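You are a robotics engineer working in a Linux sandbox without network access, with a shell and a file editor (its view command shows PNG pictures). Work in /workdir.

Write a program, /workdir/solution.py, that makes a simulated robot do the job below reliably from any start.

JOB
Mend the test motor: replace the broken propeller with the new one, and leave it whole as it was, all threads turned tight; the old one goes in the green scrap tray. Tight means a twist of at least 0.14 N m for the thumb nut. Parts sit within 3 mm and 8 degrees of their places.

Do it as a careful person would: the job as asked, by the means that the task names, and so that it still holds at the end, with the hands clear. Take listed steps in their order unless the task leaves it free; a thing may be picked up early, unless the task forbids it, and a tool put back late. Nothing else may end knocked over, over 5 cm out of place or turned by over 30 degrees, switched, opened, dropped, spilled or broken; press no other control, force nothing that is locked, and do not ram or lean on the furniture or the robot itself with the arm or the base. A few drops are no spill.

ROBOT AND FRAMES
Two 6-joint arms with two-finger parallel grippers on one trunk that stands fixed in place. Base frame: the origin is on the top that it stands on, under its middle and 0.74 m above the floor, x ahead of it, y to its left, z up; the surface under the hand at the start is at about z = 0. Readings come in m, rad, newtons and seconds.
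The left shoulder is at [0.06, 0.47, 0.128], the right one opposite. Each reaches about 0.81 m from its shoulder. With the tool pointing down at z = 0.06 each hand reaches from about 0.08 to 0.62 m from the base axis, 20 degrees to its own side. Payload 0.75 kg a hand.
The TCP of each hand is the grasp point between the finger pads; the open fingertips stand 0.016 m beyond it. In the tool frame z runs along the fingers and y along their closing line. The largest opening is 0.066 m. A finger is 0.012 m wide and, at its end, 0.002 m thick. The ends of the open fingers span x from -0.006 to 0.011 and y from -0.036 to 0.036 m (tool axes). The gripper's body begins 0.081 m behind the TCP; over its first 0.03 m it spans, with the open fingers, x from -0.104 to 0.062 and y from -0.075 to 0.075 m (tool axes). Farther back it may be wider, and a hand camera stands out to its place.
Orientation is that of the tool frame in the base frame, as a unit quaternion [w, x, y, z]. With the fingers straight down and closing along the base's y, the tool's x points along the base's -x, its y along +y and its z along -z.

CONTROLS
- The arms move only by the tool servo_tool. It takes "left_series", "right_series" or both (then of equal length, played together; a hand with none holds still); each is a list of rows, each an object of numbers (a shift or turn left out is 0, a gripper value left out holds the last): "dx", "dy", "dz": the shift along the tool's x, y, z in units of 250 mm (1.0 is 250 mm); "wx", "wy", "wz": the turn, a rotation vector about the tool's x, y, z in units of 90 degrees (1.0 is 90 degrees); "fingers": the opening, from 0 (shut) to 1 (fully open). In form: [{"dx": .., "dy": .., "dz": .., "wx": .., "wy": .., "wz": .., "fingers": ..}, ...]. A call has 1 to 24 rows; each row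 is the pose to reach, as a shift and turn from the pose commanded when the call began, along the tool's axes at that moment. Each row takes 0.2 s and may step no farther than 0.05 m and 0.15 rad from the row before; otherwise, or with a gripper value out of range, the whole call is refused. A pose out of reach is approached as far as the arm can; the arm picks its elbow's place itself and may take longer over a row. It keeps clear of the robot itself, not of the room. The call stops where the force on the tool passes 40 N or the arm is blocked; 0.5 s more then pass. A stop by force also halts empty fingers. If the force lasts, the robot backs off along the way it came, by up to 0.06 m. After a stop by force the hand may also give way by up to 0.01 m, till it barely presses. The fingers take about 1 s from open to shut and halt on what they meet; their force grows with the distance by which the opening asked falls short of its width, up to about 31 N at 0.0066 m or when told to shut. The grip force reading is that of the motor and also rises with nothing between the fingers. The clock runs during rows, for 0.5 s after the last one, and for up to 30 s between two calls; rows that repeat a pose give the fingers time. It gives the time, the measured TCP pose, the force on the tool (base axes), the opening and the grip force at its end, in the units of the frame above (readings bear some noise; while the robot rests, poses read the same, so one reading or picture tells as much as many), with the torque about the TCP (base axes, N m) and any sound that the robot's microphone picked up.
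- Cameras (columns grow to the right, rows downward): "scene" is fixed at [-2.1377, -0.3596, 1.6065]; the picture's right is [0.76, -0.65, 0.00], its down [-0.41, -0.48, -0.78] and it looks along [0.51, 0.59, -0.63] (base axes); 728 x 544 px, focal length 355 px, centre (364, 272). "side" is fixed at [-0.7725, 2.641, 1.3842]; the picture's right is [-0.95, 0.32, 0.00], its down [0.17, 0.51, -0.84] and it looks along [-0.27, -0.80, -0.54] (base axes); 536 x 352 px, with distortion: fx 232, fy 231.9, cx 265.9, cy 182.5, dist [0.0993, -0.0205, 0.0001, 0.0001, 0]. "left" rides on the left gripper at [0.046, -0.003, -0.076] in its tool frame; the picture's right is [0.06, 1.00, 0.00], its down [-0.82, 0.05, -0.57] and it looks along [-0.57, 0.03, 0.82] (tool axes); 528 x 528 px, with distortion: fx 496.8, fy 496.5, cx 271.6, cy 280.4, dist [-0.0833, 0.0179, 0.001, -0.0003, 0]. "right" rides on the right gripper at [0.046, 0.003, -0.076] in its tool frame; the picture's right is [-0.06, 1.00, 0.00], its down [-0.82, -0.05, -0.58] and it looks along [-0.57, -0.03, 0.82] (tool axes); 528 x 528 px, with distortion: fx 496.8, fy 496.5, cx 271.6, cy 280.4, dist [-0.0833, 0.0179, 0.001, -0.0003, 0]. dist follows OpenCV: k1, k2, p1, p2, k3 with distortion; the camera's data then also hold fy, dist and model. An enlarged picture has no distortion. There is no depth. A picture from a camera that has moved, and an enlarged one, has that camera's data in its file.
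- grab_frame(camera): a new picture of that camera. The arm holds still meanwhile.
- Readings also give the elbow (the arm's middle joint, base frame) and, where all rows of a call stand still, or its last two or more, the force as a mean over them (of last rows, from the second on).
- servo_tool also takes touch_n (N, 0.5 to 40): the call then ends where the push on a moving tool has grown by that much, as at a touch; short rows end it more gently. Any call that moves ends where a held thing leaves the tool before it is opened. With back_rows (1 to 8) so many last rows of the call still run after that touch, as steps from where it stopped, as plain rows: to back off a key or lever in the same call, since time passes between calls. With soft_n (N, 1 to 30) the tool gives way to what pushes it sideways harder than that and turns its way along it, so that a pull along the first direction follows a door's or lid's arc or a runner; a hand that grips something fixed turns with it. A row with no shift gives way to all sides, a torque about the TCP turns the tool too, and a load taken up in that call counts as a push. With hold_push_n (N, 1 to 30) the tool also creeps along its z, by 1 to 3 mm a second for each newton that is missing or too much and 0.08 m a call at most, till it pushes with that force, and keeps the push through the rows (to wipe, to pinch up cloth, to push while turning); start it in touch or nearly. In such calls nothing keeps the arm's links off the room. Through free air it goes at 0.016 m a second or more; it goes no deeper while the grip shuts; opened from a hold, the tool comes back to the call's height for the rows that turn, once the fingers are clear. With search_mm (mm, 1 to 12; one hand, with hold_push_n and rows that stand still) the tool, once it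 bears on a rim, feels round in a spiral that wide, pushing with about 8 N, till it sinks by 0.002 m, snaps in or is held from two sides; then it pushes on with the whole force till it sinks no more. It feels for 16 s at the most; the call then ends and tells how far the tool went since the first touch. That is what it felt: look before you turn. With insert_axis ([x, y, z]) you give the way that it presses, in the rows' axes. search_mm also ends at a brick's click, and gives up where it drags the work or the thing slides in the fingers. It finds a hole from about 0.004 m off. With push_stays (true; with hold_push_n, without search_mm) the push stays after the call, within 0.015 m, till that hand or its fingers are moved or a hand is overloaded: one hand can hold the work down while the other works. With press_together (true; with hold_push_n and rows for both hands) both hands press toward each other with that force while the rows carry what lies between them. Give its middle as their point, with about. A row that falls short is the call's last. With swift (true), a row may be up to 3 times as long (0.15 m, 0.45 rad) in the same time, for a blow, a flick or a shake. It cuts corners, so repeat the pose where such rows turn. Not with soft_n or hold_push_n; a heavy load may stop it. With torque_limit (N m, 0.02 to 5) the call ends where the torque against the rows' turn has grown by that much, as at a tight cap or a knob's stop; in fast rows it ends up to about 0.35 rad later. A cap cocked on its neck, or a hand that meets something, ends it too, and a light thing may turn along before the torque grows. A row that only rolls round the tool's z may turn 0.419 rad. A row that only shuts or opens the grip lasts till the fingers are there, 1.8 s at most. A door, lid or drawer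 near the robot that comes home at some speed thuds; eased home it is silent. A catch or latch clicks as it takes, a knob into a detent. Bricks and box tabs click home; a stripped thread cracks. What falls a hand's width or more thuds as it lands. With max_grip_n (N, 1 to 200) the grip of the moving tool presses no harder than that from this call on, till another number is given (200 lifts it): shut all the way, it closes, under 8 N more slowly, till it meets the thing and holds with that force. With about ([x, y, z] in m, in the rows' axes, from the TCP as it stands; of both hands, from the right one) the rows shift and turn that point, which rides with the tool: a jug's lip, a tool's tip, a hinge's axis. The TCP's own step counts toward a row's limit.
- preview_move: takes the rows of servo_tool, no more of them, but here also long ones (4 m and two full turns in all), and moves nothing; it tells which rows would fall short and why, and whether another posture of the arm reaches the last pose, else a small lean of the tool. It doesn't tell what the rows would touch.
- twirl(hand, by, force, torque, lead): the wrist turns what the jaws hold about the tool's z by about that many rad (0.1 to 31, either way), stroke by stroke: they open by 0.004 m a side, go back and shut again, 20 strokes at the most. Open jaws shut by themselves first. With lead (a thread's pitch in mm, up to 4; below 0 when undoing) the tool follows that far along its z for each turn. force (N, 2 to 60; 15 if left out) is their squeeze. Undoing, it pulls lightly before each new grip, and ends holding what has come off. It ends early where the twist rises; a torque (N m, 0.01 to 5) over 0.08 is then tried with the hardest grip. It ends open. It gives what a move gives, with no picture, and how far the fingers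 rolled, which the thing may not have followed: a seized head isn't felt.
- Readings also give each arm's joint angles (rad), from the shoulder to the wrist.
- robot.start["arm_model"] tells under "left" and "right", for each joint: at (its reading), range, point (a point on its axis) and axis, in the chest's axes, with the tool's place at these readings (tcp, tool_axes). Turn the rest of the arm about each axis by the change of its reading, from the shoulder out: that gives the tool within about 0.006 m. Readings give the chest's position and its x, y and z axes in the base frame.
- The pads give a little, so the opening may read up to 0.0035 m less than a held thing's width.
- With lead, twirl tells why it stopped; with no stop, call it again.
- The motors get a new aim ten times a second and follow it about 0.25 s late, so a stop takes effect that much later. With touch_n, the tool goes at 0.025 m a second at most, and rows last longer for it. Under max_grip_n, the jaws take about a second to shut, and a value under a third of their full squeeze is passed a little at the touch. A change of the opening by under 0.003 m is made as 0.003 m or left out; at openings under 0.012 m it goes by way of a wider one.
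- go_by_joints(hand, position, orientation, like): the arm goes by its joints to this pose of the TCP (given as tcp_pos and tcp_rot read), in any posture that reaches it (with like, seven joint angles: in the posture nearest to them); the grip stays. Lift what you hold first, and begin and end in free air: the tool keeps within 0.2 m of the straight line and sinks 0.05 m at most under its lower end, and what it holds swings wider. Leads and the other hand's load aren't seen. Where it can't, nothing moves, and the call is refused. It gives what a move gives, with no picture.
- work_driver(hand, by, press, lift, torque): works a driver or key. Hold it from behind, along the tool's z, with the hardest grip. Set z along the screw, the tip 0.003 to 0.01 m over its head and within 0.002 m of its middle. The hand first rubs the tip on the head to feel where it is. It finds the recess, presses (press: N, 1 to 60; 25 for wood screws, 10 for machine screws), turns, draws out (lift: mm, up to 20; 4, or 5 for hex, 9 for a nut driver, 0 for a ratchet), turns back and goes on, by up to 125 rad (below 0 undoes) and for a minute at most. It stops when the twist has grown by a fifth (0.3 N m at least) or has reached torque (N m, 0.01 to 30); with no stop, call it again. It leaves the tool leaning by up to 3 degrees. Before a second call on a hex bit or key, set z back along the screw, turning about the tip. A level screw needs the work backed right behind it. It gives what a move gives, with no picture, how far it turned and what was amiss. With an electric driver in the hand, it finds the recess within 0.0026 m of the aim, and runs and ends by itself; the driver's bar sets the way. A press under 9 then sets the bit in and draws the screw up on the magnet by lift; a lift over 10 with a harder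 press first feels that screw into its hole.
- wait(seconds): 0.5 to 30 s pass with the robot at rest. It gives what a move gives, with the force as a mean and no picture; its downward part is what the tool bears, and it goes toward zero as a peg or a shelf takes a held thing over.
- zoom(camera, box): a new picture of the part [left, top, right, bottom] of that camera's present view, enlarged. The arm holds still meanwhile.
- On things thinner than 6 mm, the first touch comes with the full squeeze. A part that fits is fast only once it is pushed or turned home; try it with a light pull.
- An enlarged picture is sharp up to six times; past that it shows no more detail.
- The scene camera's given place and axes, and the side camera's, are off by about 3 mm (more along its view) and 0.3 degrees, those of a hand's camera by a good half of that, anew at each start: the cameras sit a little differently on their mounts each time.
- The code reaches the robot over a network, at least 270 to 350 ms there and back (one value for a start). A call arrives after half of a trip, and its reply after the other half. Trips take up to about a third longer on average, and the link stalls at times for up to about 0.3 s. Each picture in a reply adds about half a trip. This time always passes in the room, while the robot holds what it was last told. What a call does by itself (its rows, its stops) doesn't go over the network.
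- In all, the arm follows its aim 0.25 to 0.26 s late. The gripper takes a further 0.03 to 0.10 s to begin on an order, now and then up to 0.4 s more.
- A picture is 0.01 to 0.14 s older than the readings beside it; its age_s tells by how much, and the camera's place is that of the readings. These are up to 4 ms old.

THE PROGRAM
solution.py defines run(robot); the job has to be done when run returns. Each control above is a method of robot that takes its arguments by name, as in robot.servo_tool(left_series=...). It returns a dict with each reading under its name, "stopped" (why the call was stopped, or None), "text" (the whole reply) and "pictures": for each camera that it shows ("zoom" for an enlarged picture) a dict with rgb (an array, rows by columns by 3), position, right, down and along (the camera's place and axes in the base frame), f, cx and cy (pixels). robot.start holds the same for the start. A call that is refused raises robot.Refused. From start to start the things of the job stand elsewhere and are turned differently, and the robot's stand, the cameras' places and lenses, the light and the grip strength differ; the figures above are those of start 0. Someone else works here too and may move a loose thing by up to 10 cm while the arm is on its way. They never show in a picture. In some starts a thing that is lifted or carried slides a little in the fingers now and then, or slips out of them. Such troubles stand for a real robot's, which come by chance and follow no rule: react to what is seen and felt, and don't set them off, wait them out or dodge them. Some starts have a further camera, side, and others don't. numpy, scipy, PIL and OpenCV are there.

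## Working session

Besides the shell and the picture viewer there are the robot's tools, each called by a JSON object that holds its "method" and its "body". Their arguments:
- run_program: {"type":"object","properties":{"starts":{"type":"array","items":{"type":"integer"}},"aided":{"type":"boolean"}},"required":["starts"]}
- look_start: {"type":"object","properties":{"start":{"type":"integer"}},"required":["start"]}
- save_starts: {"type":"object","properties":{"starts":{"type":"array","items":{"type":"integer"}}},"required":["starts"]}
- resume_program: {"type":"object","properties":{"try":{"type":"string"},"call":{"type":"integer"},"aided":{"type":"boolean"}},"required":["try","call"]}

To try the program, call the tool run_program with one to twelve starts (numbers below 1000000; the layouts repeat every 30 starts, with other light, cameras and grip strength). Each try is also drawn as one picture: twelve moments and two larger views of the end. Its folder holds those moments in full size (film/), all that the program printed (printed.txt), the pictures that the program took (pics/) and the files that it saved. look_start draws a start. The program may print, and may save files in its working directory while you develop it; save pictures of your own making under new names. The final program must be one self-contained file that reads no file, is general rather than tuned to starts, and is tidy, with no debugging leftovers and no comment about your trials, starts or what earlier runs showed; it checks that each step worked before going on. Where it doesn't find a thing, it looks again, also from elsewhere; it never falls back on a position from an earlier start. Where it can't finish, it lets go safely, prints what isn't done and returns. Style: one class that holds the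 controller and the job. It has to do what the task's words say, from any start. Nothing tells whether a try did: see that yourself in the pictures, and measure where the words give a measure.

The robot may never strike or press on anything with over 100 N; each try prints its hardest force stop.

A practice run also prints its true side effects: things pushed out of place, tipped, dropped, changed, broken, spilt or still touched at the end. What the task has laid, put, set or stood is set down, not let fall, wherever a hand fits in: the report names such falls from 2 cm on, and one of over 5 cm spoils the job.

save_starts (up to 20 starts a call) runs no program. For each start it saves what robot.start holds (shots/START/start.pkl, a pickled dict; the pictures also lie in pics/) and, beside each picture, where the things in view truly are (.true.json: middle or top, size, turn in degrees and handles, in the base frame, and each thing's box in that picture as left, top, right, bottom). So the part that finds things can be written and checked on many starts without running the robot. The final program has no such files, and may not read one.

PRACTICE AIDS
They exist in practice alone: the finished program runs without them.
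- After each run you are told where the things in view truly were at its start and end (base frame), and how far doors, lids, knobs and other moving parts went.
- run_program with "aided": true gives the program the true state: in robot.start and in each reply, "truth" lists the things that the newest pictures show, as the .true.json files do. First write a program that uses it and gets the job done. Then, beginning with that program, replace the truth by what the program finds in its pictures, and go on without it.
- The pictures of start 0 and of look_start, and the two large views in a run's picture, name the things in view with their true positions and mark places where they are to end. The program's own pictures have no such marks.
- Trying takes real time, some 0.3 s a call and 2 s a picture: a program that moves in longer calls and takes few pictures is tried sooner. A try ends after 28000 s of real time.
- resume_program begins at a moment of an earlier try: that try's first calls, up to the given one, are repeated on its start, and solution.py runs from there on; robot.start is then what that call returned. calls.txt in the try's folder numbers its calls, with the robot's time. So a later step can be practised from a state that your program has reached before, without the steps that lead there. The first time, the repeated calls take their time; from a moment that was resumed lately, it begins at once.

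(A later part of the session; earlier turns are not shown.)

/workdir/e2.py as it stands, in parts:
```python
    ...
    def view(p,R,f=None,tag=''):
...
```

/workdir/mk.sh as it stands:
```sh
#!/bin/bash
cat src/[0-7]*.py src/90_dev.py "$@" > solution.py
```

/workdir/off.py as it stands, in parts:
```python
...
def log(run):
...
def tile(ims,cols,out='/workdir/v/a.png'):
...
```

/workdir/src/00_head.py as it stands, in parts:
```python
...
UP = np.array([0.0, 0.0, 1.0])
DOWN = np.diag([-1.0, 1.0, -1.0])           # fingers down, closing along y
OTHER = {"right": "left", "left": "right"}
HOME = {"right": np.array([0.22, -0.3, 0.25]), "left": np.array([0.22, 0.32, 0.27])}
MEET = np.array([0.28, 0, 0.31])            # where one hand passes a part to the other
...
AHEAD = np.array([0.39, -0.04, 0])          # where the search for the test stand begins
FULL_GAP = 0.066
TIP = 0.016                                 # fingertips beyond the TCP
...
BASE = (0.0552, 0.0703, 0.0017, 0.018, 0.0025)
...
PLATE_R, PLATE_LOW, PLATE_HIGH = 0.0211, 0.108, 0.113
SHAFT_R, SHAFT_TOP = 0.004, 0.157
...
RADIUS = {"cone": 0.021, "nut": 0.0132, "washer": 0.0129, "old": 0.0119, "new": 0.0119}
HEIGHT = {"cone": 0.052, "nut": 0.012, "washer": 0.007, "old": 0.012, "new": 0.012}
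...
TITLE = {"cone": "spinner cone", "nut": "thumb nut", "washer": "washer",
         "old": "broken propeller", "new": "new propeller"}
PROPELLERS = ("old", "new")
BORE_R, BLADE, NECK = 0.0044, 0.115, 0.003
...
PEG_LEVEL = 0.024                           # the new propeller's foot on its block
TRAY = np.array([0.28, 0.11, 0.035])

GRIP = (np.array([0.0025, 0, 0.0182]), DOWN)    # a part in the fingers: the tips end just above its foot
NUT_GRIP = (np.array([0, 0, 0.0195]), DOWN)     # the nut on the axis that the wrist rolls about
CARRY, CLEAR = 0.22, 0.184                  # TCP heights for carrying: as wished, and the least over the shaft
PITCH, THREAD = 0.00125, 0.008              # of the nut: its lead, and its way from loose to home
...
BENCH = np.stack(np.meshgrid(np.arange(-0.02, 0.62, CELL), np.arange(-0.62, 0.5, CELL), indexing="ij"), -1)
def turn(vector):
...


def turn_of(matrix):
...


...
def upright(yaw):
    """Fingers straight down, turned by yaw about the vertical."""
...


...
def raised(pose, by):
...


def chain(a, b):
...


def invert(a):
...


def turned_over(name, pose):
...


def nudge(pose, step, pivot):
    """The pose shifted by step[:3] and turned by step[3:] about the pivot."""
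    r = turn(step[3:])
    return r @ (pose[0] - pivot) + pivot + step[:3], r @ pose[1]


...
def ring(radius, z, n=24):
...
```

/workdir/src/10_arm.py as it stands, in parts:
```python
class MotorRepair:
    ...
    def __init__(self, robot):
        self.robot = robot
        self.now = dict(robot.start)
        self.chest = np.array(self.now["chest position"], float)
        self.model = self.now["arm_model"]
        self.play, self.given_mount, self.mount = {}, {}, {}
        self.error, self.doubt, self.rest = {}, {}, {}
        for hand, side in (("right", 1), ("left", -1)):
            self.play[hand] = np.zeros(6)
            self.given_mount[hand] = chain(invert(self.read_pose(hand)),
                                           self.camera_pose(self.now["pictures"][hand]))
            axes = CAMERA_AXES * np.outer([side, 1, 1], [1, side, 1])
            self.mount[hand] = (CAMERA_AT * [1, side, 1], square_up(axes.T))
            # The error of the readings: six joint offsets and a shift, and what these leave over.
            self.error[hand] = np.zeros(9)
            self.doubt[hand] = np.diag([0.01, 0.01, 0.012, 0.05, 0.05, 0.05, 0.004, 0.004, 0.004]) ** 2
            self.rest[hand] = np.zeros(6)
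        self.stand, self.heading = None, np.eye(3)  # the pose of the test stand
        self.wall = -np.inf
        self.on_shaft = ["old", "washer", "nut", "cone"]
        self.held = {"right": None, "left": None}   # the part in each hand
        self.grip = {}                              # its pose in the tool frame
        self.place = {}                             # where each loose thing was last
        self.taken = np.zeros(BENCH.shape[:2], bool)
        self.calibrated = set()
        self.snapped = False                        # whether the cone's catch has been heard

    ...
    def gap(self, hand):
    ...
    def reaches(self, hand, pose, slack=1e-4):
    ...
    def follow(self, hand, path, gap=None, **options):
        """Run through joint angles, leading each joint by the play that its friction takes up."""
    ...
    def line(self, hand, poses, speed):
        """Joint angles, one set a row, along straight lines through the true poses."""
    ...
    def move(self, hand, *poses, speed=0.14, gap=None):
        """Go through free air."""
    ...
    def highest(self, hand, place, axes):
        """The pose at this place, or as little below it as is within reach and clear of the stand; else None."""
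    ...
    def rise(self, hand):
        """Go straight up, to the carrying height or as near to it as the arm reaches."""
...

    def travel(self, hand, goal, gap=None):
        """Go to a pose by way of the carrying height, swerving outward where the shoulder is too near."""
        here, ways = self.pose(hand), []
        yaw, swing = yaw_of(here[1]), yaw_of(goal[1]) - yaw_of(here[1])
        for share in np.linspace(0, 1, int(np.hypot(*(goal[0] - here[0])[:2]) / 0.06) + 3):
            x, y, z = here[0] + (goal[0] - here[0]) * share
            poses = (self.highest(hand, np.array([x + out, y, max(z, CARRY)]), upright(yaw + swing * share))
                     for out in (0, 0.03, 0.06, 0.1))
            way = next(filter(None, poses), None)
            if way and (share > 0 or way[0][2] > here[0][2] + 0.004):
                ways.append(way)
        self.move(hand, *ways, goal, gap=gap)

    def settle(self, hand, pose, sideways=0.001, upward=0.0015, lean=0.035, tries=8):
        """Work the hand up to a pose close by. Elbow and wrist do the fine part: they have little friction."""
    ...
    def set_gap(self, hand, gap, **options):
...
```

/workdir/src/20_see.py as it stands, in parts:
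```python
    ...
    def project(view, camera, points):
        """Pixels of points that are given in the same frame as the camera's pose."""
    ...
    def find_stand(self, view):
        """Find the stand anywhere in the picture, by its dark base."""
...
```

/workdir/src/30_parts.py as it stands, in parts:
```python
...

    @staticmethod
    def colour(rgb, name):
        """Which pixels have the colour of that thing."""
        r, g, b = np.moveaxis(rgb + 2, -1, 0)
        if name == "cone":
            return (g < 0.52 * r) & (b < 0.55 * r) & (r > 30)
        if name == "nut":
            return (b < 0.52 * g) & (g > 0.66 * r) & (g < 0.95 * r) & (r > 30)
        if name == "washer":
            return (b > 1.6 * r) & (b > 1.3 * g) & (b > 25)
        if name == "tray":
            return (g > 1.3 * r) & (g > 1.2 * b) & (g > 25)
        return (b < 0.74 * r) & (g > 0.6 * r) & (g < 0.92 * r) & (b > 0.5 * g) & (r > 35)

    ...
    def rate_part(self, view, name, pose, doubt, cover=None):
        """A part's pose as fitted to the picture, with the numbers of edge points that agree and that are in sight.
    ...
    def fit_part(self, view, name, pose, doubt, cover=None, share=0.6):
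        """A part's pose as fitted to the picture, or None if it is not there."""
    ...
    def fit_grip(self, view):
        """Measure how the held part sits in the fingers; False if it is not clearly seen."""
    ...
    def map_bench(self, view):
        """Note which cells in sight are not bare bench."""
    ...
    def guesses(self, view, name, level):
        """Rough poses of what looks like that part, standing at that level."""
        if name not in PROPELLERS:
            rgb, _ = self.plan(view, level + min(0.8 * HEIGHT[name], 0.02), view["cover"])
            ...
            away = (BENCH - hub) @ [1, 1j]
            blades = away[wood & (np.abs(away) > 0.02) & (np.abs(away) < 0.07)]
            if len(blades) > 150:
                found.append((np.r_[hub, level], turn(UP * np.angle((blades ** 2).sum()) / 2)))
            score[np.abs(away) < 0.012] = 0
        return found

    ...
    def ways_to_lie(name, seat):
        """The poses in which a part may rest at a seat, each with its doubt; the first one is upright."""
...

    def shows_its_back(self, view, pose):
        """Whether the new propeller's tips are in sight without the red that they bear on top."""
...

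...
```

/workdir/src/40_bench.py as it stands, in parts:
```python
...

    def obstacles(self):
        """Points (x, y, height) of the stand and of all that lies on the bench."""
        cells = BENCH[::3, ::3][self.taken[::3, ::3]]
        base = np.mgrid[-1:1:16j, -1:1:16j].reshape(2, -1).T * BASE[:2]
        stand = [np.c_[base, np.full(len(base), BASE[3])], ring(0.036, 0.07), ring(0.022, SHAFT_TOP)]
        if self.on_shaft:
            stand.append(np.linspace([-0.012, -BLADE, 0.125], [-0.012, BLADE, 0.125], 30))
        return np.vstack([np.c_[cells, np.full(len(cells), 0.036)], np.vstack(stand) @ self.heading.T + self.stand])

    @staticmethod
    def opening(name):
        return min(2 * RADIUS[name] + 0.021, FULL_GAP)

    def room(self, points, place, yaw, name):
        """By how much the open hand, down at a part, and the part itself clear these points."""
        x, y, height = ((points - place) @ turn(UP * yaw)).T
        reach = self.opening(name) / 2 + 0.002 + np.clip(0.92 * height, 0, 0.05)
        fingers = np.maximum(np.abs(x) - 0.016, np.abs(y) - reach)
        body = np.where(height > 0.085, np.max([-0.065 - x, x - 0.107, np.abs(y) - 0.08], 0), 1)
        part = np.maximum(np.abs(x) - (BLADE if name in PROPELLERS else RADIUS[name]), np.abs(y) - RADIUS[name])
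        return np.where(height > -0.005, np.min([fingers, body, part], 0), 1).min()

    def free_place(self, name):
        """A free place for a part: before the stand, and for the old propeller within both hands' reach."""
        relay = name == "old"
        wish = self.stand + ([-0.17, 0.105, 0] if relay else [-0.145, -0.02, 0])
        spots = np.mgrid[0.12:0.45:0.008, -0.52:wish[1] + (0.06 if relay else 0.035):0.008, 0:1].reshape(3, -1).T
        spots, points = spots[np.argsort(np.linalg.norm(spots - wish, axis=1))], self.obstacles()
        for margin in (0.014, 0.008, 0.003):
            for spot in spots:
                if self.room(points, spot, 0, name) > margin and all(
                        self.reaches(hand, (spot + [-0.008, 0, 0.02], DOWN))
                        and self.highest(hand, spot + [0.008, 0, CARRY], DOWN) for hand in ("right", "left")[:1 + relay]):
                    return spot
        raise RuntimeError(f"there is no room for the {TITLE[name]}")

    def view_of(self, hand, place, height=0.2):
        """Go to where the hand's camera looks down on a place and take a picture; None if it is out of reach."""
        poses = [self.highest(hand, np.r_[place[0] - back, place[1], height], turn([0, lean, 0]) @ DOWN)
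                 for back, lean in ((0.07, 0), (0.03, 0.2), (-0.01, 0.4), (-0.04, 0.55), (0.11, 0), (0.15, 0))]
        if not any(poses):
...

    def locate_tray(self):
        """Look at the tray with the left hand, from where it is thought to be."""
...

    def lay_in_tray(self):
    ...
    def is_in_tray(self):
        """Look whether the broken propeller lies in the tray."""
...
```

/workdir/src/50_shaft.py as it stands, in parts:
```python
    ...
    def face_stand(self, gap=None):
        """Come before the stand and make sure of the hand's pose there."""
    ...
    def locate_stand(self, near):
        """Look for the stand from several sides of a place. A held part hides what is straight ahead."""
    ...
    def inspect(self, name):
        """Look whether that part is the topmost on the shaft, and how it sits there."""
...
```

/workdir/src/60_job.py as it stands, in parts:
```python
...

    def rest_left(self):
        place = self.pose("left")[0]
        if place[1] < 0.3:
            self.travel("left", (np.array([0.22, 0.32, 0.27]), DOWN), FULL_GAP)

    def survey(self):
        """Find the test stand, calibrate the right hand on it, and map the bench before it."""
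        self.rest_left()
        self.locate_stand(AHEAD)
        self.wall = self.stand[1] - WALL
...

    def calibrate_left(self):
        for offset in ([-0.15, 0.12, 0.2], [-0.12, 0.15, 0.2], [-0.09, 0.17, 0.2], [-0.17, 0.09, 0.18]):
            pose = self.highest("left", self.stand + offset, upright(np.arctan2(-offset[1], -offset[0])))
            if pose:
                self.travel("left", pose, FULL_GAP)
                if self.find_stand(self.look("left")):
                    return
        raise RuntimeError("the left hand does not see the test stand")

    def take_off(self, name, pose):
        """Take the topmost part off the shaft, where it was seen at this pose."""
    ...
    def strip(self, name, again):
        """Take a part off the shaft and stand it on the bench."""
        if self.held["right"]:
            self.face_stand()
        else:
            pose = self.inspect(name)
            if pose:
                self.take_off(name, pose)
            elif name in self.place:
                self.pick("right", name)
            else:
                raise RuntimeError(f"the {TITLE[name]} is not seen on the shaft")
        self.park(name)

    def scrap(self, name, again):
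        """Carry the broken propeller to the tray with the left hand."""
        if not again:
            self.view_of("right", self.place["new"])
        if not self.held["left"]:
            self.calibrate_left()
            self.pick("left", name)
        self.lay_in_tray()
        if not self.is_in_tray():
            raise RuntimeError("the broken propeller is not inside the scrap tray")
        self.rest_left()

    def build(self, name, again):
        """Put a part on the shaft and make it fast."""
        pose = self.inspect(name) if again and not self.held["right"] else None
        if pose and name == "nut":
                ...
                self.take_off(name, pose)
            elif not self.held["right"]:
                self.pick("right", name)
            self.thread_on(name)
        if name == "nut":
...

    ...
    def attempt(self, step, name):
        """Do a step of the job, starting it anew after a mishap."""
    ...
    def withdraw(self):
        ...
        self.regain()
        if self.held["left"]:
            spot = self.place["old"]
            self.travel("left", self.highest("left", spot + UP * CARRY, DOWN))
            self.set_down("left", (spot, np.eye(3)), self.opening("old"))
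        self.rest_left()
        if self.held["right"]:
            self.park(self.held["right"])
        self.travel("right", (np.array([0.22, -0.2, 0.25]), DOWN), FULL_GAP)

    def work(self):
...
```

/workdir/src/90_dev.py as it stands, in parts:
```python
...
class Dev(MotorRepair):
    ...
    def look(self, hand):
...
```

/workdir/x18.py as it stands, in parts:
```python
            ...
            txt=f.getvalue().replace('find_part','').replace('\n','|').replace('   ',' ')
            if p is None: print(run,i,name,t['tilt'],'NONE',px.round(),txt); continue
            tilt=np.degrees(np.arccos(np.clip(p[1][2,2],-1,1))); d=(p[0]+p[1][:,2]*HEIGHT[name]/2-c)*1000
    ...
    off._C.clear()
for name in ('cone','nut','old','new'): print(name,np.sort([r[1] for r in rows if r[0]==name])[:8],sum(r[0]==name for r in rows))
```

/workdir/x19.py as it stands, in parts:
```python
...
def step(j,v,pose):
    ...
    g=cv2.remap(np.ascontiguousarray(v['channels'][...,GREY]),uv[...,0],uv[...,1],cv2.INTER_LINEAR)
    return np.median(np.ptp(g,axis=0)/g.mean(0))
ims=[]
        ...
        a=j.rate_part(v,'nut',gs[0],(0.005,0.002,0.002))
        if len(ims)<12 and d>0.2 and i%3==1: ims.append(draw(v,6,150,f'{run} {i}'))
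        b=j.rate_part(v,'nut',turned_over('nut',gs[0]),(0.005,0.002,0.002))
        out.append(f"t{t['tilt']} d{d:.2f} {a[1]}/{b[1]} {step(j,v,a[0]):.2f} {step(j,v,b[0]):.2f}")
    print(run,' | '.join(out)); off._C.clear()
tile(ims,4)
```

View /workdir/v/a.png

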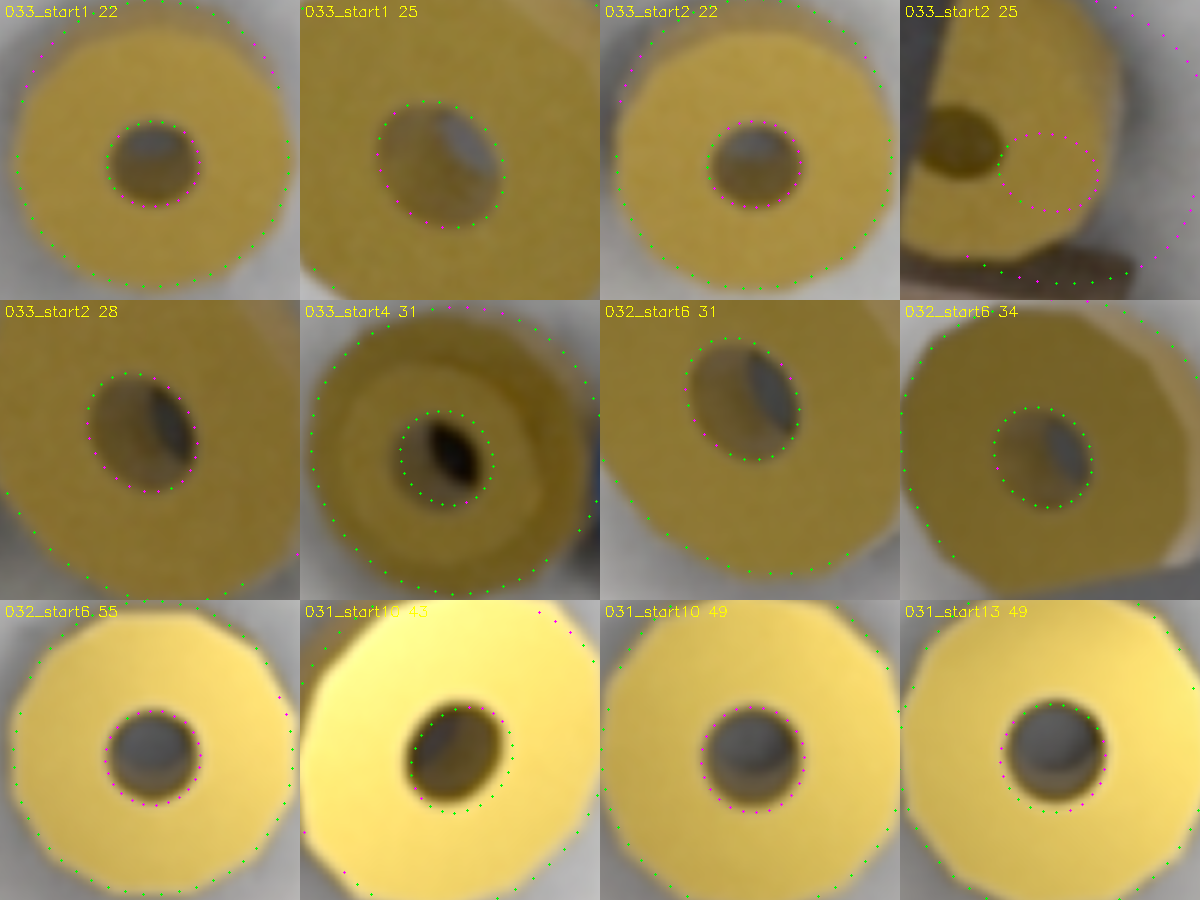

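```bash
cd /workdir; python3 - <<'E'
s=open('x19.py').read()
s=s.replace("    return np.median(np.ptp(g,axis=0)/g.mean(0))","    g=np.log(g+5); V=np.vander(r*100,3); res=g-V@np.linalg.lstsq(V,g,rcond=None)[0]\n    return np.median(np.ptp(res,axis=0))")
s=s.replace("""{a[1]}/{b[1]} {step(j,v,a[0]):.2f} {step(j,v,b[0]):.2f}")""","""{step(j,v,a[0]):.3f}/{step(j,v,b[0]):.3f}") if max(a[1],b[1])>41 else None""").replace("        if len(ims)<12","        if 0 and len(ims)<12").replace("tile(ims,4)","")
open('x19.py','w').write(s)
E
python3 x19.py 033_start1 033_start2 033_start4 032_start6 031_start10 031_start13 031_start2 031_start9 032_start11
```

```text
033_start1 t0 d0.29 0.011/0.021 | t0 d0.25 0.022/0.021 | t0 d0.23 0.022/0.022 | t0 d0.24 0.025/0.027 | t0 d0.22 0.022/0.022 | t0 d0.27 0.000/0.026
033_start2 t0 d0.29 0.018/0.015 | t0 d0.29 0.026/0.028 | t0 d0.29 0.022/0.034
033_start4 t180 d0.29 0.181/0.190 | t180 d0.29 0.172/0.135 | t180 d0.30 0.124/0.133
032_start6 t0 d0.28 0.016/0.018 | t0 d0.30 0.013/0.015 | t0 d0.29 0.007/0.008 | t0 d0.13 0.032/0.048 | t0 d0.10 0.043/0.035 | t180 d0.30 0.348/0.364 | t180 d0.13 0.205/0.232 | t180 d0.10 0.307/0.365
031_start10 t0 d0.29 0.011/0.121 | t0 d0.28 0.008/0.011 | t0 d0.13 0.061/0.054 | t0 d0.10 0.036/0.048
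031_start13 t0 d0.30 0.010/0.013 | t0 d0.28 0.007/0.011 | t0 d0.14 0.034/0.035 | t0 d0.10 0.038/0.043 | t0 d0.27 0.012/0.010 | t0 d0.14 0.032/0.034 | t0 d0.10 0.041/0.040
031_start2 t0 d0.28 0.012/0.014 | t0 d0.14 0.065/0.074 | t0 d0.10 0.048/0.045
031_start9 t0 d0.29 0.024/0.027 | t0 d0.29 0.024/0.028 | t0 d0.30 0.006/0.040 | t0 d0.28 0.009/0.022 | t0 d0.13 0.065/0.067 | t0 d0.11 0.054/0.061
032_start11 t0 d0.29 0.006/0.010 | t0 d0.13 0.048/0.049 | t0 d0.10 0.027/0.028
```

```bash
cd /workdir; cat > /tmp/ed.py <<'E'
import sys; sys.path.insert(0,'/workdir'); from sub import sub
sub('30_parts.py','''        if name == "nut":
            ways.append((turned_over(name, seat), ways[0][1]))
''','')
s=open('/workdir/src/30_parts.py').read()
a=s.index('    def shows_its_back('); b=s.index('    @staticmethod\n    def find_box')
s=s[:a]+'''    def sample(self, view, points):
        """The picture's colours at a grid of points; black beyond its border."""
        u, v = np.moveaxis(self.project(view, view["pose"], points).astype(np.float32), 2, 0)
        return cv2.remap(view["smooth"], u, v, cv2.INTER_LINEAR)

    def shows_its_back(self, view, name, pose):
        """Whether a part lies upside down: the nut then shows the step of its neck, the propeller no red tips."""
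        if name == "nut":
            eye = view["pose"][0] - pose[0]
            a, r = np.arctan2(eye[1], eye[0]) + np.linspace(-0.9, 0.9, 45), np.linspace(0.0062, 0.0112, 16)
            rays = pose[0] + UP * HEIGHT[name] + r[:, None, None] * np.c_[np.cos(a), np.sin(a), 0 * a]
            shade = np.log(self.sample(view, rays).mean(2) + 5).reshape(len(r), 5, -1).mean(2)
            steps = shade - np.vander(r, 3) @ np.polyfit(r, shade, 2)
            print('   step', np.median(np.ptp(steps, axis=0)).round(3))  # DEV
            return np.median(np.ptp(steps, axis=0)) > 0.075
        tips = np.array([[[x, y, 0.006] for x in (-0.107, -0.103, 0.103, 0.107)] for y in (-0.002, 0, 0.002)])
        rgb = self.sample(view, tips @ pose[1].T + pose[0])
        if name == "new": print('   tips', self.colour(rgb, "new").sum(), self.colour(rgb, "cone").sum())  # DEV
        return name == "new" and self.colour(rgb, "new").sum() >= 4 and self.colour(rgb, "cone").sum() < 2

    def find_part(self, view, name, near):
        """The part that is nearest to a place on the bench, as fitted to the picture; None if it is not seen."""
        twin = self.place.get({"old": "new", "new": "old"}.get(name))
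        for seat in sorted(self.guesses(view, name, near[2]), key=lambda g: np.linalg.norm(g[0] - near)):
            if twin is not None and np.hypot(*(seat[0] - twin)[:2]) < 0.025:
                continue
            ways = self.ways_to_lie(name, seat)
            fits = [self.rate_part(view, name, *way) for way in ways]
            scores = [2 * good - seen - 10 * (k > 0) for k, (_, good, seen) in enumerate(fits)]
            best = np.argmax(scores)
            pose, good, seen = fits[best]
            if self.shows_its_back(view, name, pose):
                pose, good, seen = self.rate_part(view, name, turned_over(name, ways[best][0]), ways[best][1])
            print('   find_part', name, good, seen, 'way', best, scores[0], max(scores[1:] + [-99]))  # DEV
            if good >= 26 and good > (0.7 if best else 0.55) * seen:
                return pose
        return None

'''+s[b:]
open('/workdir/src/30_parts.py','w').write(s)
E
python3 /tmp/ed.py
sed -i "s/if p is None: print(run/if p is None and t['tilt']==0: continue\n            if name=='nut' and not t['tilt']: rows.append(('step',-float(txt.split('step')[-1].split('|')[0])))\n            if p is None: print(run/; s/for name in ('cone','nut','old','new'): print/for name in ('cone','step','old','new'): print/" x18.py
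(python3 x18.py 033_start1 033_start2 033_start4 032_start6 > /tmp/a.txt 2>&1 &  python3 x18.py 031_start10 031_start13 031_start2 031_start9 032_start11 > /tmp/b.txt 2>&1; wait); cut -c1-130 /tmp/a.txt /tmp/b.txt
```

```text
033_start1 8 cone 118  120 [-1. -3. -3.]   cone 64 64 way 7 -8 54|
033_start1 9 cone 118  117 [-1. -5. -3.]   cone 64 64 way 7 -34 54|
033_start1 12 cone 118 NONE [289. 271.] 
033_start1 13 cone 118 NONE [283. 271.] 
033_start1 14 cone 118 NONE [284. 267.] 
033_start1 15 cone 118 NONE [287. 267.] 
033_start1 16 cone 118 NONE [285. 265.] 
033_start1 17 cone 118 NONE [287. 259.] 
033_start1 18 cone 118 NONE [287. 261.] 
033_start1 19 cone 118 NONE [288. 261.] 
033_start1 20 cone 118 NONE [288. 259.] 
033_start1 22 cone 118  118 [ 5. -4. -2.]   cone 64 64 way 8 -18 54|
033_start1 23 cone 118  117 [ 2. -5. -1.]   cone 59 59 way 7 -34 49|
033_start1 24 cone 118 NONE [219. 249.]   cone 41 88 way 9 -32 -16|
033_start1 24 new 0 BAD 180 [-3. -8.  2.]  tips 6 0|  new 44 76 way 0 14 -7|
033_start1 25 cone 118 NONE [219. 268.]   cone 37 88 way 8 -34 -24|
033_start1 27 cone 118  118 [ 5. -5. -3.]   cone 64 64 way 8 -12 54|
033_start1 28 cone 118  118 [ 2. -4. -2.]   cone 64 64 way 8 -32 54|
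033_start1 29 cone 118 NONE [222. 266.]   cone 42 88 way 8 -36 -14|
033_start1 30 cone 118 NONE [217. 283.]   cone 44 88 way 8 -32 -10|
033_start1 32 cone 118 BAD 126 [ 3. -7. -7.]   cone 40 42 way 8 -23 28|
033_start1 37 cone 118  119 [ 3. -2. -3.]   cone 64 64 way 8 -20 54|
033_start1 37 new 180 NONE [277. 176.]  tips 0 3|  new 41 78 way 2 -10 -6|
033_start2 8 new 0 BAD 7 [-3.  3.  3.]  tips 0 0|  new 71 74 way 2 17 58|
033_start2 9 cone 118  119 [-3.  3. -0.]   cone 88 88 way 1 -22 78|
033_start2 21 new 0 BAD 6 [-2.  3.  3.]  tips 0 0|  new 72 74 way 2 23 60|
033_start2 26 new 0 BAD 6 [-2.  3.  3.]  tips 0 0|  new 71 74 way 2 23 58|
033_start2 31 old 90 BAD 9 [ -59. -136.    8.]   old 66 75 way 2 -26 47|
033_start2 32 old 90 NONE [280. 184.] 
033_start2 36 old 179  0 [ 3. -4. -5.]   old 71 78 way 0 64 54|
033_start2 36 new 15 BAD 180 [25. 78. -4.]  tips 6 0|  new 71 78 way 0 64 54|
033_start2 37 old 179 NONE [421. 213.]   old 39 78 way 2 -24 -10|
033_start2 37 new 15 NONE [280. 185.]  tips 6 0|  new 39 78 way 2 -24 -10|
033_start4 8 cone 118  118 [ 1.  1. -2.]   cone 64 64 way 1 -10 54|
033_start4 20 nut 180  180 [ 4. -3. -8.]  step 0.13|  nut 45 72 way 0 32 -99|
033_start4 21 nut 180  180 [ 4.  1. -2.]  step 0.163|  nut 48 72 way 0 26 -99|
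033_start4 25 nut 180  180 [ 4. -3. -9.]  step 0.105|  nut 55 72 way 0 38 -99|
033_start4 25 washer 180  0 [ 4. -1. -5.]   washer 62 72 way 0 52 -99|
033_start4 26 nut 180  180 [ 4.  1. -3.]  step 0.174|  nut 44 72 way 0 22 -99|
033_start4 26 washer 180  0 [ 4.  1. -3.]   washer 56 72 way 0 40 -99|
033_start4 30 nut 180  180 [ 4. -3. -8.]  step 0.17|  nut 61 72 way 0 34 -99|
033_start4 30 washer 180  0 [ 4. -1. -5.]   washer 63 72 way 0 54 -99|
033_start4 30 old 169  10 [10. -3. -4.]   old 70 73 way 2 34 57|
033_start4 31 nut 180  180 [ 4. -2. -7.]  step 0.129|  nut 48 72 way 0 50 -99|
033_start4 31 washer 180  0 [ 5. -2. -7.]   washer 65 72 way 0 58 -99|
033_start4 31 old 169  11 [10. -3. -3.]   old 76 78 way 1 48 64|
033_start4 35 nut 180  180 [ 4. -3. -9.]  step 0.076|  nut 60 72 way 0 42 -99|
033_start4 35 washer 180  0 [ 4. -1. -4.]   washer 62 72 way 0 52 -99|
033_start4 35 old 169  12 [10. -4. -3.]   old 69 73 way 1 35 55|
032_start6 11 new 0 BAD 180 [ 2. -7.  0.]  tips 5 0|  new 43 78 way 0 4 -6|
032_start6 15 new 0 BAD 180 [ 2. -8. -0.]  tips 6 0|  new 43 76 way 0 7 -5|
032_start6 16 new 0 BAD 180 [ 3. -8. -0.]  tips 6 0|  new 42 76 way 0 10 -8|
032_start6 24 washer 180  0 [ 3. -7. -4.]   washer 63 72 way 0 54 -99|
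032_start6 25 washer 180  0 [ 4. -6.  1.]   washer 70 72 way 0 68 -99|
032_start6 26 washer 180  0 [ 4. -6.  1.]   washer 71 72 way 0 70 -99|
032_start6 59 nut 180  180 [ 2. -6. -3.]  step 0.357|  nut 48 72 way 0 56 -99|
032_start6 60 nut 180  180 [ 4. -7.  1.]  step 0.139|  nut 65 72 way 0 20 -99|
032_start6 61 nut 180  180 [ 5. -6.  1.]  step 0.278|  nut 65 72 way 0 46 -99|
cone [27 52 56 57 58 66 76 78] 10
step [-0.07 -0.03 -0.02 -0.02 -0.02 -0.02 -0.02 -0.02] 19
old [10 10 10 10] 4
new [-37   2   5   6   6   8  10  10] 30
031_start9 2 new 0 BAD 6 [-5. -2.  1.]  tips 6 6|  new 68 78 way 2 44 48|
032_start11 32 old 0  0 [25. -1. -2.]   old 71 74 way 0 68 62|
cone [10 14 20 26 27 28 28 28] 58
step [-0.05 -0.04 -0.03 -0.03 -0.03 -0.02 -0.02 -0.02] 24
old [ 6  6  8  8  8  8  8 10] 22
new [-6  0  0  2  4  4  4  6] 32
```

```bash
cd /workdir; cat > /tmp/ed.py <<'E'
import sys; sys.path.insert(0,'/workdir'); from sub import sub
sub('30_parts.py','''            blades = away[wood & (np.abs(away) > 0.02) & (np.abs(away) < 0.07)]
            if len(blades) > 150:
''','''            near = wood & (np.abs(away) > 0.02) & (np.abs(away) < 0.09)
            across = np.abs((away[near] * np.exp(-1j * np.radians(np.arange(0, 180, 2)))[:, None]).imag)
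            blades = away[near][across[((across < 0.009) @ orange[near]).argmax()] < 0.014]
            if len(blades) > 150:
''')
sub('10_arm.py','''    def travel(self, hand, goal, gap=None):
        """Go to a pose by way''','''    def retire(self, hand):
        if np.hypot(*(self.pose(hand)[0] - HOME[hand])[:2]) > 0.05:
            self.fly(hand, (HOME[hand], DOWN), FULL_GAP)

    def travel(self, hand, goal, gap=None):
        """Take the other hand out of the way and go to a pose."""
        self.retire(OTHER[hand])
        self.fly(hand, goal, gap)

    def fly(self, hand, goal, gap=None):
        """Go to a pose by way''')
sub('10_arm.py','''        self.calibrated = set()
''','''        self.calibrated = set()                     # the hands whose camera mount is measured
        self.left_anchored = False                  # whether the left hand has seen the stand
''')
sub('00_head.py','''def nudge(''','''def drawn_back(pose, by):
    return pose[0] - by * pose[1][:, 2], pose[1]


def nudge(''')
sub('00_head.py','''CARRY, CLEAR''','''BLADE_GRIP = (GRIP[0] - [0.055, 0, 0], DOWN)    # a propeller by its blade, where the other hand has the hub
CARRY, CLEAR''')
sub('00_head.py','''TRAY = np''','''UNKNOWN = 0.036                             # the height that is assumed for things on the bench
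TRAY = np''')
s=open('/workdir/src/40_bench.py').read()
a=s.index('    def obstacles('); b=s.index('    def locate_tray(')
s=s[:a]+'''    def obstacles(self):
        """Points of the stand, and points of all else that lies on the bench."""
        cells = BENCH[::3, ::3][self.taken[::3, ::3]]
        base = np.mgrid[-1:1:16j, -1:1:16j].reshape(2, -1).T * BASE[:2]
        stand = [np.c_[base, np.full(len(base), BASE[3])], ring(0.036, 0.07), ring(0.022, PLATE_HIGH), ring(0.016, SHAFT_TOP)]
        if self.on_shaft:
            stand += [np.linspace([x, -BLADE, 0.125], [x, BLADE, 0.125], 30) for x in (-0.012, 0.012)]
        return np.vstack(stand) @ self.heading.T + self.stand, np.c_[cells, np.full(len(cells), UNKNOWN)]

    @staticmethod
    def opening(name):
        return min(2 * RADIUS[name] + 0.021, FULL_GAP)

    def room(self, points, pose, name):
        """By how much the hand at this pose, open for that part, clears these points."""
        x, y, z = ((points - pose[0]) @ pose[1]).T
        reach = self.opening(name) / 2 + 0.002 + np.clip(0.92 * (TIP + 0.002 - z), 0, 0.05)
        fingers = np.max([np.abs(x - 0.0025) - 0.016, np.abs(y) - reach, z - TIP], 0)
        body = np.max([x - 0.067, -0.107 - x, np.abs(y) - 0.08, z + 0.07], 0)
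        return np.minimum(fingers, body).min(initial=1)

    def room_at(self, points, hand, spot):
        """How much room there is for setting the held part down at a spot, and for taking it up again."""
        name = self.held[hand]
        size = [BLADE if name in PROPELLERS else RADIUS[name], RADIUS[name]]
        rooms = [self.room(points, chain((spot, np.eye(3)), invert(grip)), name) for grip in (self.grip[hand], GRIP)]
        return min(*rooms, (np.abs(points - spot)[:, :2] - size).max(1).min())

    def free_place(self, hand):
        """A free place for the held part before the stand, within reach of each hand that has to get there."""
        name = self.held[hand]
        hands = {hand, "left" if name == "old" else "right"}
        wish = self.stand + ([-0.17, 0.105, 0] if "left" in hands else [-0.145, -0.02, 0])
        spots = np.mgrid[0.12:0.45:0.008, -0.52:0.4 if hand == "left" else wish[1] + 0.06:0.008, 0:1].reshape(3, -1).T
        spots, points = spots[np.argsort(np.linalg.norm(spots - wish, axis=1))], np.vstack(self.obstacles())
        for margin in (0.014, 0.008, 0.003):
            for spot in spots:
                if self.room_at(points, hand, spot) > margin and all(
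                        self.reaches(each, (spot + [-0.008, 0, 0.02], DOWN))
                        and self.highest(each, spot + [0.008, 0, CARRY], DOWN) for each in hands
                ) and self.reaches(hand, chain((spot, np.eye(3)), invert(self.grip[hand]))):
                    return spot
        raise RuntimeError(f"there is no room for the {TITLE[name]}")

    def view_of(self, hand, place, height=0.2):
        """Go to where the hand's camera looks down on a place and take a picture; None if it is out of reach."""
        if hand == "left" and not self.left_anchored:
            self.anchor_left()
        poses = [self.highest(hand, np.r_[place[0] - back, place[1], height], turn([0, lean, 0]) @ DOWN)
                 for back, lean in ((0.07, 0), (0.03, 0.2), (-0.01, 0.4), (-0.04, 0.55), (0.11, 0), (0.15, 0))]
        if not any(poses):
            return None
        self.travel(hand, max(filter(None, poses), key=lambda pose: min(pose[0][2], height - 0.03)))
        view = self.look(hand)
        self.map_bench(view)
        return view

    def seek(self, first, name):
        """Look for a loose part where it was last, then farther and farther off, with one hand and the other."""
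        last = self.place[name]
        offsets = sorted(np.mgrid[-0.33:0.12:0.11, -0.28:0.3:0.14, 0:1].reshape(3, -1).T, key=np.linalg.norm)
        for some in (offsets[:9], offsets[9:]):
            for hand in (first, OTHER[first]):
                for place in last + some:
                    view = 0.04 < place[0] < 0.6 and place[1] > self.wall + 0.1 and self.view_of(hand, place)
                    pose = view and self.find_part(view, name, last)
                    if pose:
                        self.place[name] = self.seat_of(name, pose)[0]
                        return pose
        raise RuntimeError(f"the {TITLE[name]} is nowhere to be seen")

    @staticmethod
    def seat_of(name, pose):
        """The frame in which a part is gripped as if it stood upright, whichever way it lies."""
        axis = pose[1][:, 2]
        if abs(axis[2]) > 0.8:
            return pose if axis[2] > 0 else turned_over(name, pose)
        return pose[0] + 0.01 * axis - 0.008 * UP, turn(UP * np.arctan2(axis[1], axis[0]))

    def grasps(self, name, pose, lean):
        """The hand's poses round a part, leaning so far about the closing line."""
        place, axes = self.seat_of(name, pose)
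        any_way = name not in PROPELLERS and abs(pose[1][2, 2]) > 0.8
        tools = [axes @ turn(UP * yaw) @ turn([0, lean, 0]) @ DOWN
                 for yaw in np.radians([0, 30, -30, 60, -60, 90, -90, 135, 180, 225] if any_way else [0, 180])]
        return [(place - tool @ (GRIP[0] - [0.01 * lean, 0, 0]), tool) for tool in tools]

    def grasp_for(self, hand, name, pose):
        """The hand's pose for taking a part, and its lean: as upright as the stand allows, with the most room."""
        (stand, things), seat = self.obstacles(), self.seat_of(name, pose)[0]
        stand = stand[stand[:, 2] > seat[2] + 0.008]
        things = np.vstack([stand, things[np.hypot(*(things - seat)[:, :2].T) > 2.4 * RADIUS[name]]])
        for lean in (0, -0.3, 0.3, -0.6, 0.6):
            grasps = self.grasps(name, pose, lean)
            if name not in PROPELLERS:
                grasps.sort(key=lambda grasp: -min(self.room(things, grasp, name), 0.004))
            for grasp in grasps:
                if (self.room(stand, grasp, "washer") > 0 and self.reaches(hand, grasp)
                        and (not lean or self.reaches(hand, drawn_back(grasp, 0.15)))):
                    return grasp, lean
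        return None

    def holds(self, hand, name):
        return abs(self.gap(hand) - 2 * RADIUS[name] + 0.001) < 0.004

    def take(self, hand, name, grip=GRIP):
        """Shut the fingers on a part."""
        self.set_gap(hand, 0, max_grip_n=200)
        if not self.holds(hand, name):
            raise RuntimeError(f"the fingers missed the {TITLE[name]}")
        self.held[hand], self.grip[hand] = name, grip

    def let_go(self, hand, gap):
        self.set_gap(hand, gap)
        self.held[hand] = None

    def pick(self, hand, name):
        """Find a loose part and take it up, with the other hand where this one cannot get at it."""
        pose = self.seek(hand, name)
        if not self.grasp_for(hand, name, pose):
            hand = OTHER[hand]
            pose = self.seek(hand, name)
        grasp, lean = self.grasp_for(hand, name, pose) or (None, 0)
        if not grasp:
            raise RuntimeError(f"no hand can get at the {TITLE[name]}")

        def aim_at(seen):
            if not seen:
                raise RuntimeError(f"the {TITLE[name]} is not where it was")
            self.place[name] = self.seat_of(name, seen)[0]
            aim = min(self.grasps(name, seen, lean), key=lambda other: np.abs(other[1] - grasp[1]).sum())
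            if np.hypot(*(aim[0] - grasp[0])[:2]) > 0.02 or np.abs(aim[1] - grasp[1]).max() > 0.35:
                raise RuntimeError(f"the {TITLE[name]} has been moved")
            return aim

        hover = max(HEIGHT[name] + 0.008, 0.036)
        self.travel(hand, drawn_back(grasp, 0.15 if lean else hover), gap=self.opening(name))
        try:
            if lean:
                self.move(hand, drawn_back(grasp, hover), speed=0.06)
            pose = self.find_part(self.look(hand), name, self.place[name])
            grasp = aim_at(pose)
            self.follow(hand, self.line(hand, [drawn_back(grasp, by) for by in (hover - 0.01, 0.004)], 0.04), touch_n=12)
            pose = self.fit_part(self.look(hand), name, pose, (0.003, 0.002, 0.02))
            grasp = aim_at(pose)
            self.settle(hand, grasp, sideways=0.002, lean=0.022, tries=3)
            place, axes = chain(invert(grasp), pose)
            self.take(hand, name, (place, turn([0, np.arctan2(axes[0, 2], axes[2, 2]), 0])))
            self.move(hand, drawn_back(self.pose(hand), 0.03), speed=0.04)
        finally:
            if lean:
                self.move(hand, drawn_back(grasp, 0.15), speed=0.06)

    def hand_over(self, giver):
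        """Pass a part that lay the wrong way up to the other hand, which takes it from its top."""
        taker, name = OTHER[giver], self.held[giver]
        way = np.array([0, 1.0 if giver == "left" else -1.0, 0])
        meet = MEET, np.array([[-1, 0, 0], np.cross(way, [-1, 0, 0]), way]).T
        grip, spins = (BLADE_GRIP, (0, np.pi)) if name in PROPELLERS else (GRIP, (np.pi / 2, -np.pi / 2))
        part = chain(meet, grip)
        offer = max((chain((part[0], part[1] @ turn(UP * spin)), invert(self.grip[giver])) for spin in spins),
                    key=lambda pose: chain(pose, self.mount[giver])[0] @ [-0.1, 0, 1])
        if not self.left_anchored:
            raise RuntimeError("the left hand is not ready")
        waiting = {giver: (MEET + 0.17 * way, DOWN), taker: (MEET - 0.2 * way, DOWN)}
        self.travel(giver, waiting[giver])
        self.fly(taker, waiting[taker], FULL_GAP)
        self.move(giver, offer)
        try:
            self.move(taker, drawn_back(meet, 0.1))
            for by in (0.045, 0.02, 0):
                part = self.find_offered(taker, name, part)
                aim = chain(part, invert(grip))
                self.move(taker, drawn_back(aim, by), speed=0.05)
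            self.take(taker, name, grip)
            self.let_go(giver, FULL_GAP)
        finally:
            if not self.held[taker]:
                self.set_gap(taker, FULL_GAP)
            for hand in sorted(waiting, key=lambda each: bool(self.held[each])):
                self.move(hand, drawn_back(self.pose(hand), 0.06), speed=0.08)
            for hand in waiting:
                self.move(hand, waiting[hand])

    def find_offered(self, hand, name, guess):
        """The pose of a part in the other hand. The picture is read as if the part stood on the bench."""
        view, spot = self.look(hand), np.array([0.3, 0, 0])
        shift = chain((spot, np.eye(3)), invert(guess))
        view["pose"] = chain(shift, view["pose"])
        for seat in sorted(self.guesses(view, name, 0), key=lambda g: np.linalg.norm(g[0] - spot))[:2]:
            seat = seat[0], seat[1] @ turn(UP * np.pi * (seat[1][0, 0] < 0))
            pose = self.fit_part(view, name, seat, (0.01, 0.015, 0.05), share=0.55)
            if pose and np.linalg.norm(pose[0] - spot) < 0.05:
                print('   offered', (pose[0] - spot) * 1000, np.degrees(turn_of(pose[1])))  # DEV
                return chain(invert(shift), pose)
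        raise RuntimeError(f"the {hand} hand does not see the {TITLE[name]} in the other one")

    def fetch(self, wanted, name):
        """Get a loose part into that hand, the right way up and squarely gripped."""
        for _ in range(8):
            hand = next((hand for hand, held in self.held.items() if held == name), None)
            if not hand:
                self.pick(wanted, name)
                continue
            place, axes = self.grip[hand]
            if axes[2, 2] > -0.5:
                self.hand_over(hand)
            elif hand != wanted or axes[2, 2] > -0.985 or np.linalg.norm(place - GRIP[0]) > 0.008:
                self.park(hand)
            else:
                return
        raise RuntimeError(f"the {hand} hand gets no good grip on the {TITLE[name]}")

    def set_down(self, hand, pose, gap):
        """Lower the held part to this pose till it touches, let go and rise."""
        goal = chain(pose, invert(self.grip[hand]))
        self.move(hand, raised(goal, 0.06))
        self.move(hand, raised(goal, 0.014), speed=0.08)
        self.shift(hand, np.arange(1, 9)[:, None] * -0.0035 * UP, touch_n=6)
        foot = chain(self.pose(hand), self.grip[hand])[0]
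        if foot[2] > pose[0][2] + 0.007:
            self.shift(hand, np.arange(1, 7)[:, None] * -0.0035 * UP, touch_n=8)
            foot = chain(self.pose(hand), self.grip[hand])[0]
        if foot[2] > pose[0][2] + 0.016:
            raise RuntimeError(f"something is under the {TITLE[self.held[hand]]}")
        self.place[self.held[hand]] = np.r_[foot[:2], pose[0][2]]
        self.let_go(hand, gap)
        self.move(hand, raised(self.pose(hand), 0.06), speed=0.08)

    def park(self, hand):
        """Stand the held part on a free place, which is looked at first."""
        name, axes = self.held[hand], self.grip[hand][1]
        for _ in range(4):
            spot = self.free_place(hand)
            self.travel(hand, self.highest(hand, spot + [0.008, 0, CARRY], DOWN))
            view = self.look(hand)
            self.fit_grip(view)
            self.map_bench(view)
            self.grip[hand] = self.grip[hand][0], axes
            if self.room_at(np.vstack(self.obstacles()), hand, spot) > 0.002:
                break
        else:
            raise RuntimeError(f"there is no room for the {TITLE[name]}")
        self.taken |= np.linalg.norm(BENCH - spot[:2], axis=2) < RADIUS[name]
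        self.set_down(hand, (spot, np.eye(3)), self.opening(name))

'''+s[b:]
open('/workdir/src/40_bench.py','w').write(s)
sub('40_bench.py','''        if not self.left_anchored:
            raise RuntimeError("the left hand is not ready")
''','''        self.anchor_left()
''')
sub('40_bench.py','''        if hand == "left" and not self.left_anchored:
            self.anchor_left()
''','''        if hand == "left":
            self.anchor_left()
''')
sub('60_job.py','''    def rest_left(self):
        place = self.pose("left")[0]
        if place[1] < 0.3:
            self.travel("left", (np.array([0.22, 0.32, 0.27]), DOWN), FULL_GAP)

''','')
sub('60_job.py','''        self.rest_left()
        self.locate_stand(AHEAD)''','''        self.locate_stand(AHEAD)''')
sub('60_job.py','''    def calibrate_left(self):
        for offset in ([-0.15, 0.12, 0.2], [-0.12, 0.15, 0.2], [-0.09, 0.17, 0.2], [-0.17, 0.09, 0.18]):
            pose = self.highest("left", self.stand + offset, upright(np.arctan2(-offset[1], -offset[0])))
            if pose:
                self.travel("left", pose, FULL_GAP)
                if self.find_stand(self.look("left")):
                    return
        raise RuntimeError("the left hand does not see the test stand")
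''','''    def anchor_left(self):
        """Calibrate the left hand on the stand, once."""
        for offset in ([-0.15, 0.12, 0.2], [-0.12, 0.15, 0.2], [-0.09, 0.17, 0.2], [-0.17, 0.09, 0.18]):
            pose = self.highest("left", self.stand + offset, upright(np.arctan2(-offset[1], -offset[0])))
            if pose and not self.left_anchored:
                self.travel("left", pose, FULL_GAP)
                self.left_anchored = self.find_stand(self.look("left"))
        if not self.left_anchored:
            raise RuntimeError("the left hand does not see the test stand")
''')
sub('60_job.py','''        if self.held["right"]:
            self.face_stand()
        else:
            pose = self.inspect(name)
            if pose:
                self.take_off(name, pose)
            elif name in self.place:
                self.pick("right", name)
            else:
                raise RuntimeError(f"the {TITLE[name]} is not seen on the shaft")
        self.park(name)
''','''        pose = name not in self.held.values() and self.inspect(name)
        if pose:
            self.take_off(name, pose)
        elif name not in self.place and name not in self.held.values():
            raise RuntimeError(f"the {TITLE[name]} is not seen on the shaft")
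        self.fetch("right", name)
        self.park("right")
''')
sub('60_job.py','''        if not again:
            self.view_of("right", self.place["new"])
        if not self.held["left"]:
            self.calibrate_left()
            self.pick("left", name)
        self.lay_in_tray()
        if not self.is_in_tray():
            raise RuntimeError("the broken propeller is not inside the scrap tray")
        self.rest_left()
''','''        if again and name not in self.held.values() and self.is_in_tray():
            return
        self.fetch("left", name)
        self.lay_in_tray()
        if not self.is_in_tray():
            raise RuntimeError("the broken propeller is not inside the scrap tray")
''')
sub('60_job.py','''if again and not self.held["right"] else None''','''if again and name not in self.held.values() else None''')
sub('60_job.py','''            elif not self.held["right"]:
                self.pick("right", name)
''','''            self.fetch("right", name)
''')
sub('60_job.py','''        if self.held["left"]:
            spot = self.place["old"]
            self.travel("left", self.highest("left", spot + UP * CARRY, DOWN))
            self.set_down("left", (spot, np.eye(3)), self.opening("old"))
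        self.rest_left()
        if self.held["right"]:
            self.park(self.held["right"])
        self.travel("right", (np.array([0.22, -0.2, 0.25]), DOWN), FULL_GAP)
''','''        for hand in self.held:
            if self.held[hand]:
                self.park(hand)
        for hand in self.held:
            self.retire(hand)
''')
E
python3 /tmp/ed.py; python3 x18.py 033_start1 | grep new
```

```text
033_start1 37 new 180  180 [ 3. -3. -2.]  tips 6 0|  new 68 78 way 0 58 50|
new [ 6  7  8  9 10 10 10 10] 13
```

```bash
cd /workdir; cat > /tmp/ed.py <<'E'
import sys; sys.path.insert(0,'/workdir'); from sub import sub
sub('10_arm.py','self.fly(hand, (HOME[hand], DOWN), FULL_GAP)','self.fly(hand, (HOME[hand], DOWN))')
sub('40_bench.py','''            seat = seat[0], seat[1] @ turn(UP * np.pi * (seat[1][0, 0] < 0))
''','')
sub('40_bench.py','''        """Points of the stand, and points of all else that lies on the bench."""
''','''        """Points of the motor and what is on it, and points of what lies low on the bench."""
''')
sub('40_bench.py','''        stand = [np.c_[base, np.full(len(base), BASE[3])], ring(0.036, 0.07), ring(0.022, PLATE_HIGH), ring(0.016, SHAFT_TOP)]
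        if self.on_shaft:
            stand += [np.linspace([x, -BLADE, 0.125], [x, BLADE, 0.125], 30) for x in (-0.012, 0.012)]
        return np.vstack(stand) @ self.heading.T + self.stand, np.c_[cells, np.full(len(cells), UNKNOWN)]
''','''        base = np.c_[base, np.full(len(base), BASE[3])] @ self.heading.T + self.stand
        motor = [ring(0.036, 0.07), ring(0.022, PLATE_HIGH), ring(0.016, SHAFT_TOP)]
        if self.on_shaft:
            motor += [np.linspace([x, -BLADE, 0.125], [x, BLADE, 0.125], 30) for x in (-0.012, 0.012)]
        return np.vstack(motor) @ self.heading.T + self.stand, np.vstack([base, np.c_[cells, np.full(len(cells), UNKNOWN)]])
''')
sub('40_bench.py','''        """The frame in which a part is gripped as if it stood upright, whichever way it lies."""
''','''        """The upright frame on what bears a part, at the place where it is gripped, whichever way it lies."""
''')
sub('40_bench.py','pose[0] + 0.01 * axis - 0.008 * UP, turn','pose[0] + 0.01 * axis - 0.026 * UP, turn')
sub('40_bench.py','''        place, axes = self.seat_of(name, pose)
        any_way = name not in PROPELLERS and abs(pose[1][2, 2]) > 0.8
''','''        lying = abs(pose[1][2, 2]) < 0.8
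        place, axes = raised(self.seat_of(name, pose), LYING_GRIP * lying)
        any_way = name not in PROPELLERS and not lying
''')
sub('40_bench.py','''        (stand, things), seat = self.obstacles(), self.seat_of(name, pose)[0]
        stand = stand[stand[:, 2] > seat[2] + 0.008]
        things = np.vstack([stand, things[np.hypot(*(things - seat)[:, :2].T) > 2.4 * RADIUS[name]]])
''','''        (motor, low), seat = self.obstacles(), self.seat_of(name, pose)[0]
        own = (low[:, 2] == UNKNOWN) & (np.hypot(*(low - seat)[:, :2].T) < 2.4 * RADIUS[name])
        things = np.vstack([motor, low[~own]])
''')
sub('40_bench.py','self.room(stand, grasp, "washer") > 0','self.room(motor, grasp, name) > 0')
sub('40_bench.py','as upright as the stand allows','as upright as the motor allows')
sub('40_bench.py','''        name, axes = self.held[hand], self.grip[hand][1]
        for _ in range(4):
''','''        name, axes = self.held[hand], self.grip[hand][1]
        if axes[2, 2] > -0.5:                   # it is the wrong way up, and is laid down as it lay
            self.grip[hand] = _, axes = raised(GRIP, LYING_GRIP * (name == "cone"))
        for _ in range(4):
''')
sub('00_head.py','''CARRY, CLEAR''','''LYING_GRIP = 0.018                          # so much higher the fingers take a cone that lies on its side
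CARRY, CLEAR''')
E
python3 /tmp/ed.py
cat > drop.py <<'E'
def experiment(robot):
    j = Dev(robot); j.survey(); left = {'cone': 1, 'nut': 1}
    def sab(n, h):
        if left.get(n): left[n] -= 1; return True
    j.sabotage = sab
    for name in ('cone', 'nut'):
        j.attempt(j.strip, name)
        j.view_of('right', j.place[name]); print('RESULT', name, [(t['centre'], t['tilt']) for t in j.log[-1]['truth'] if TITLE[name] in t['name']])
E
./mk.sh drop.py; python3 -c "import solution"
```

```text
(no output)
```

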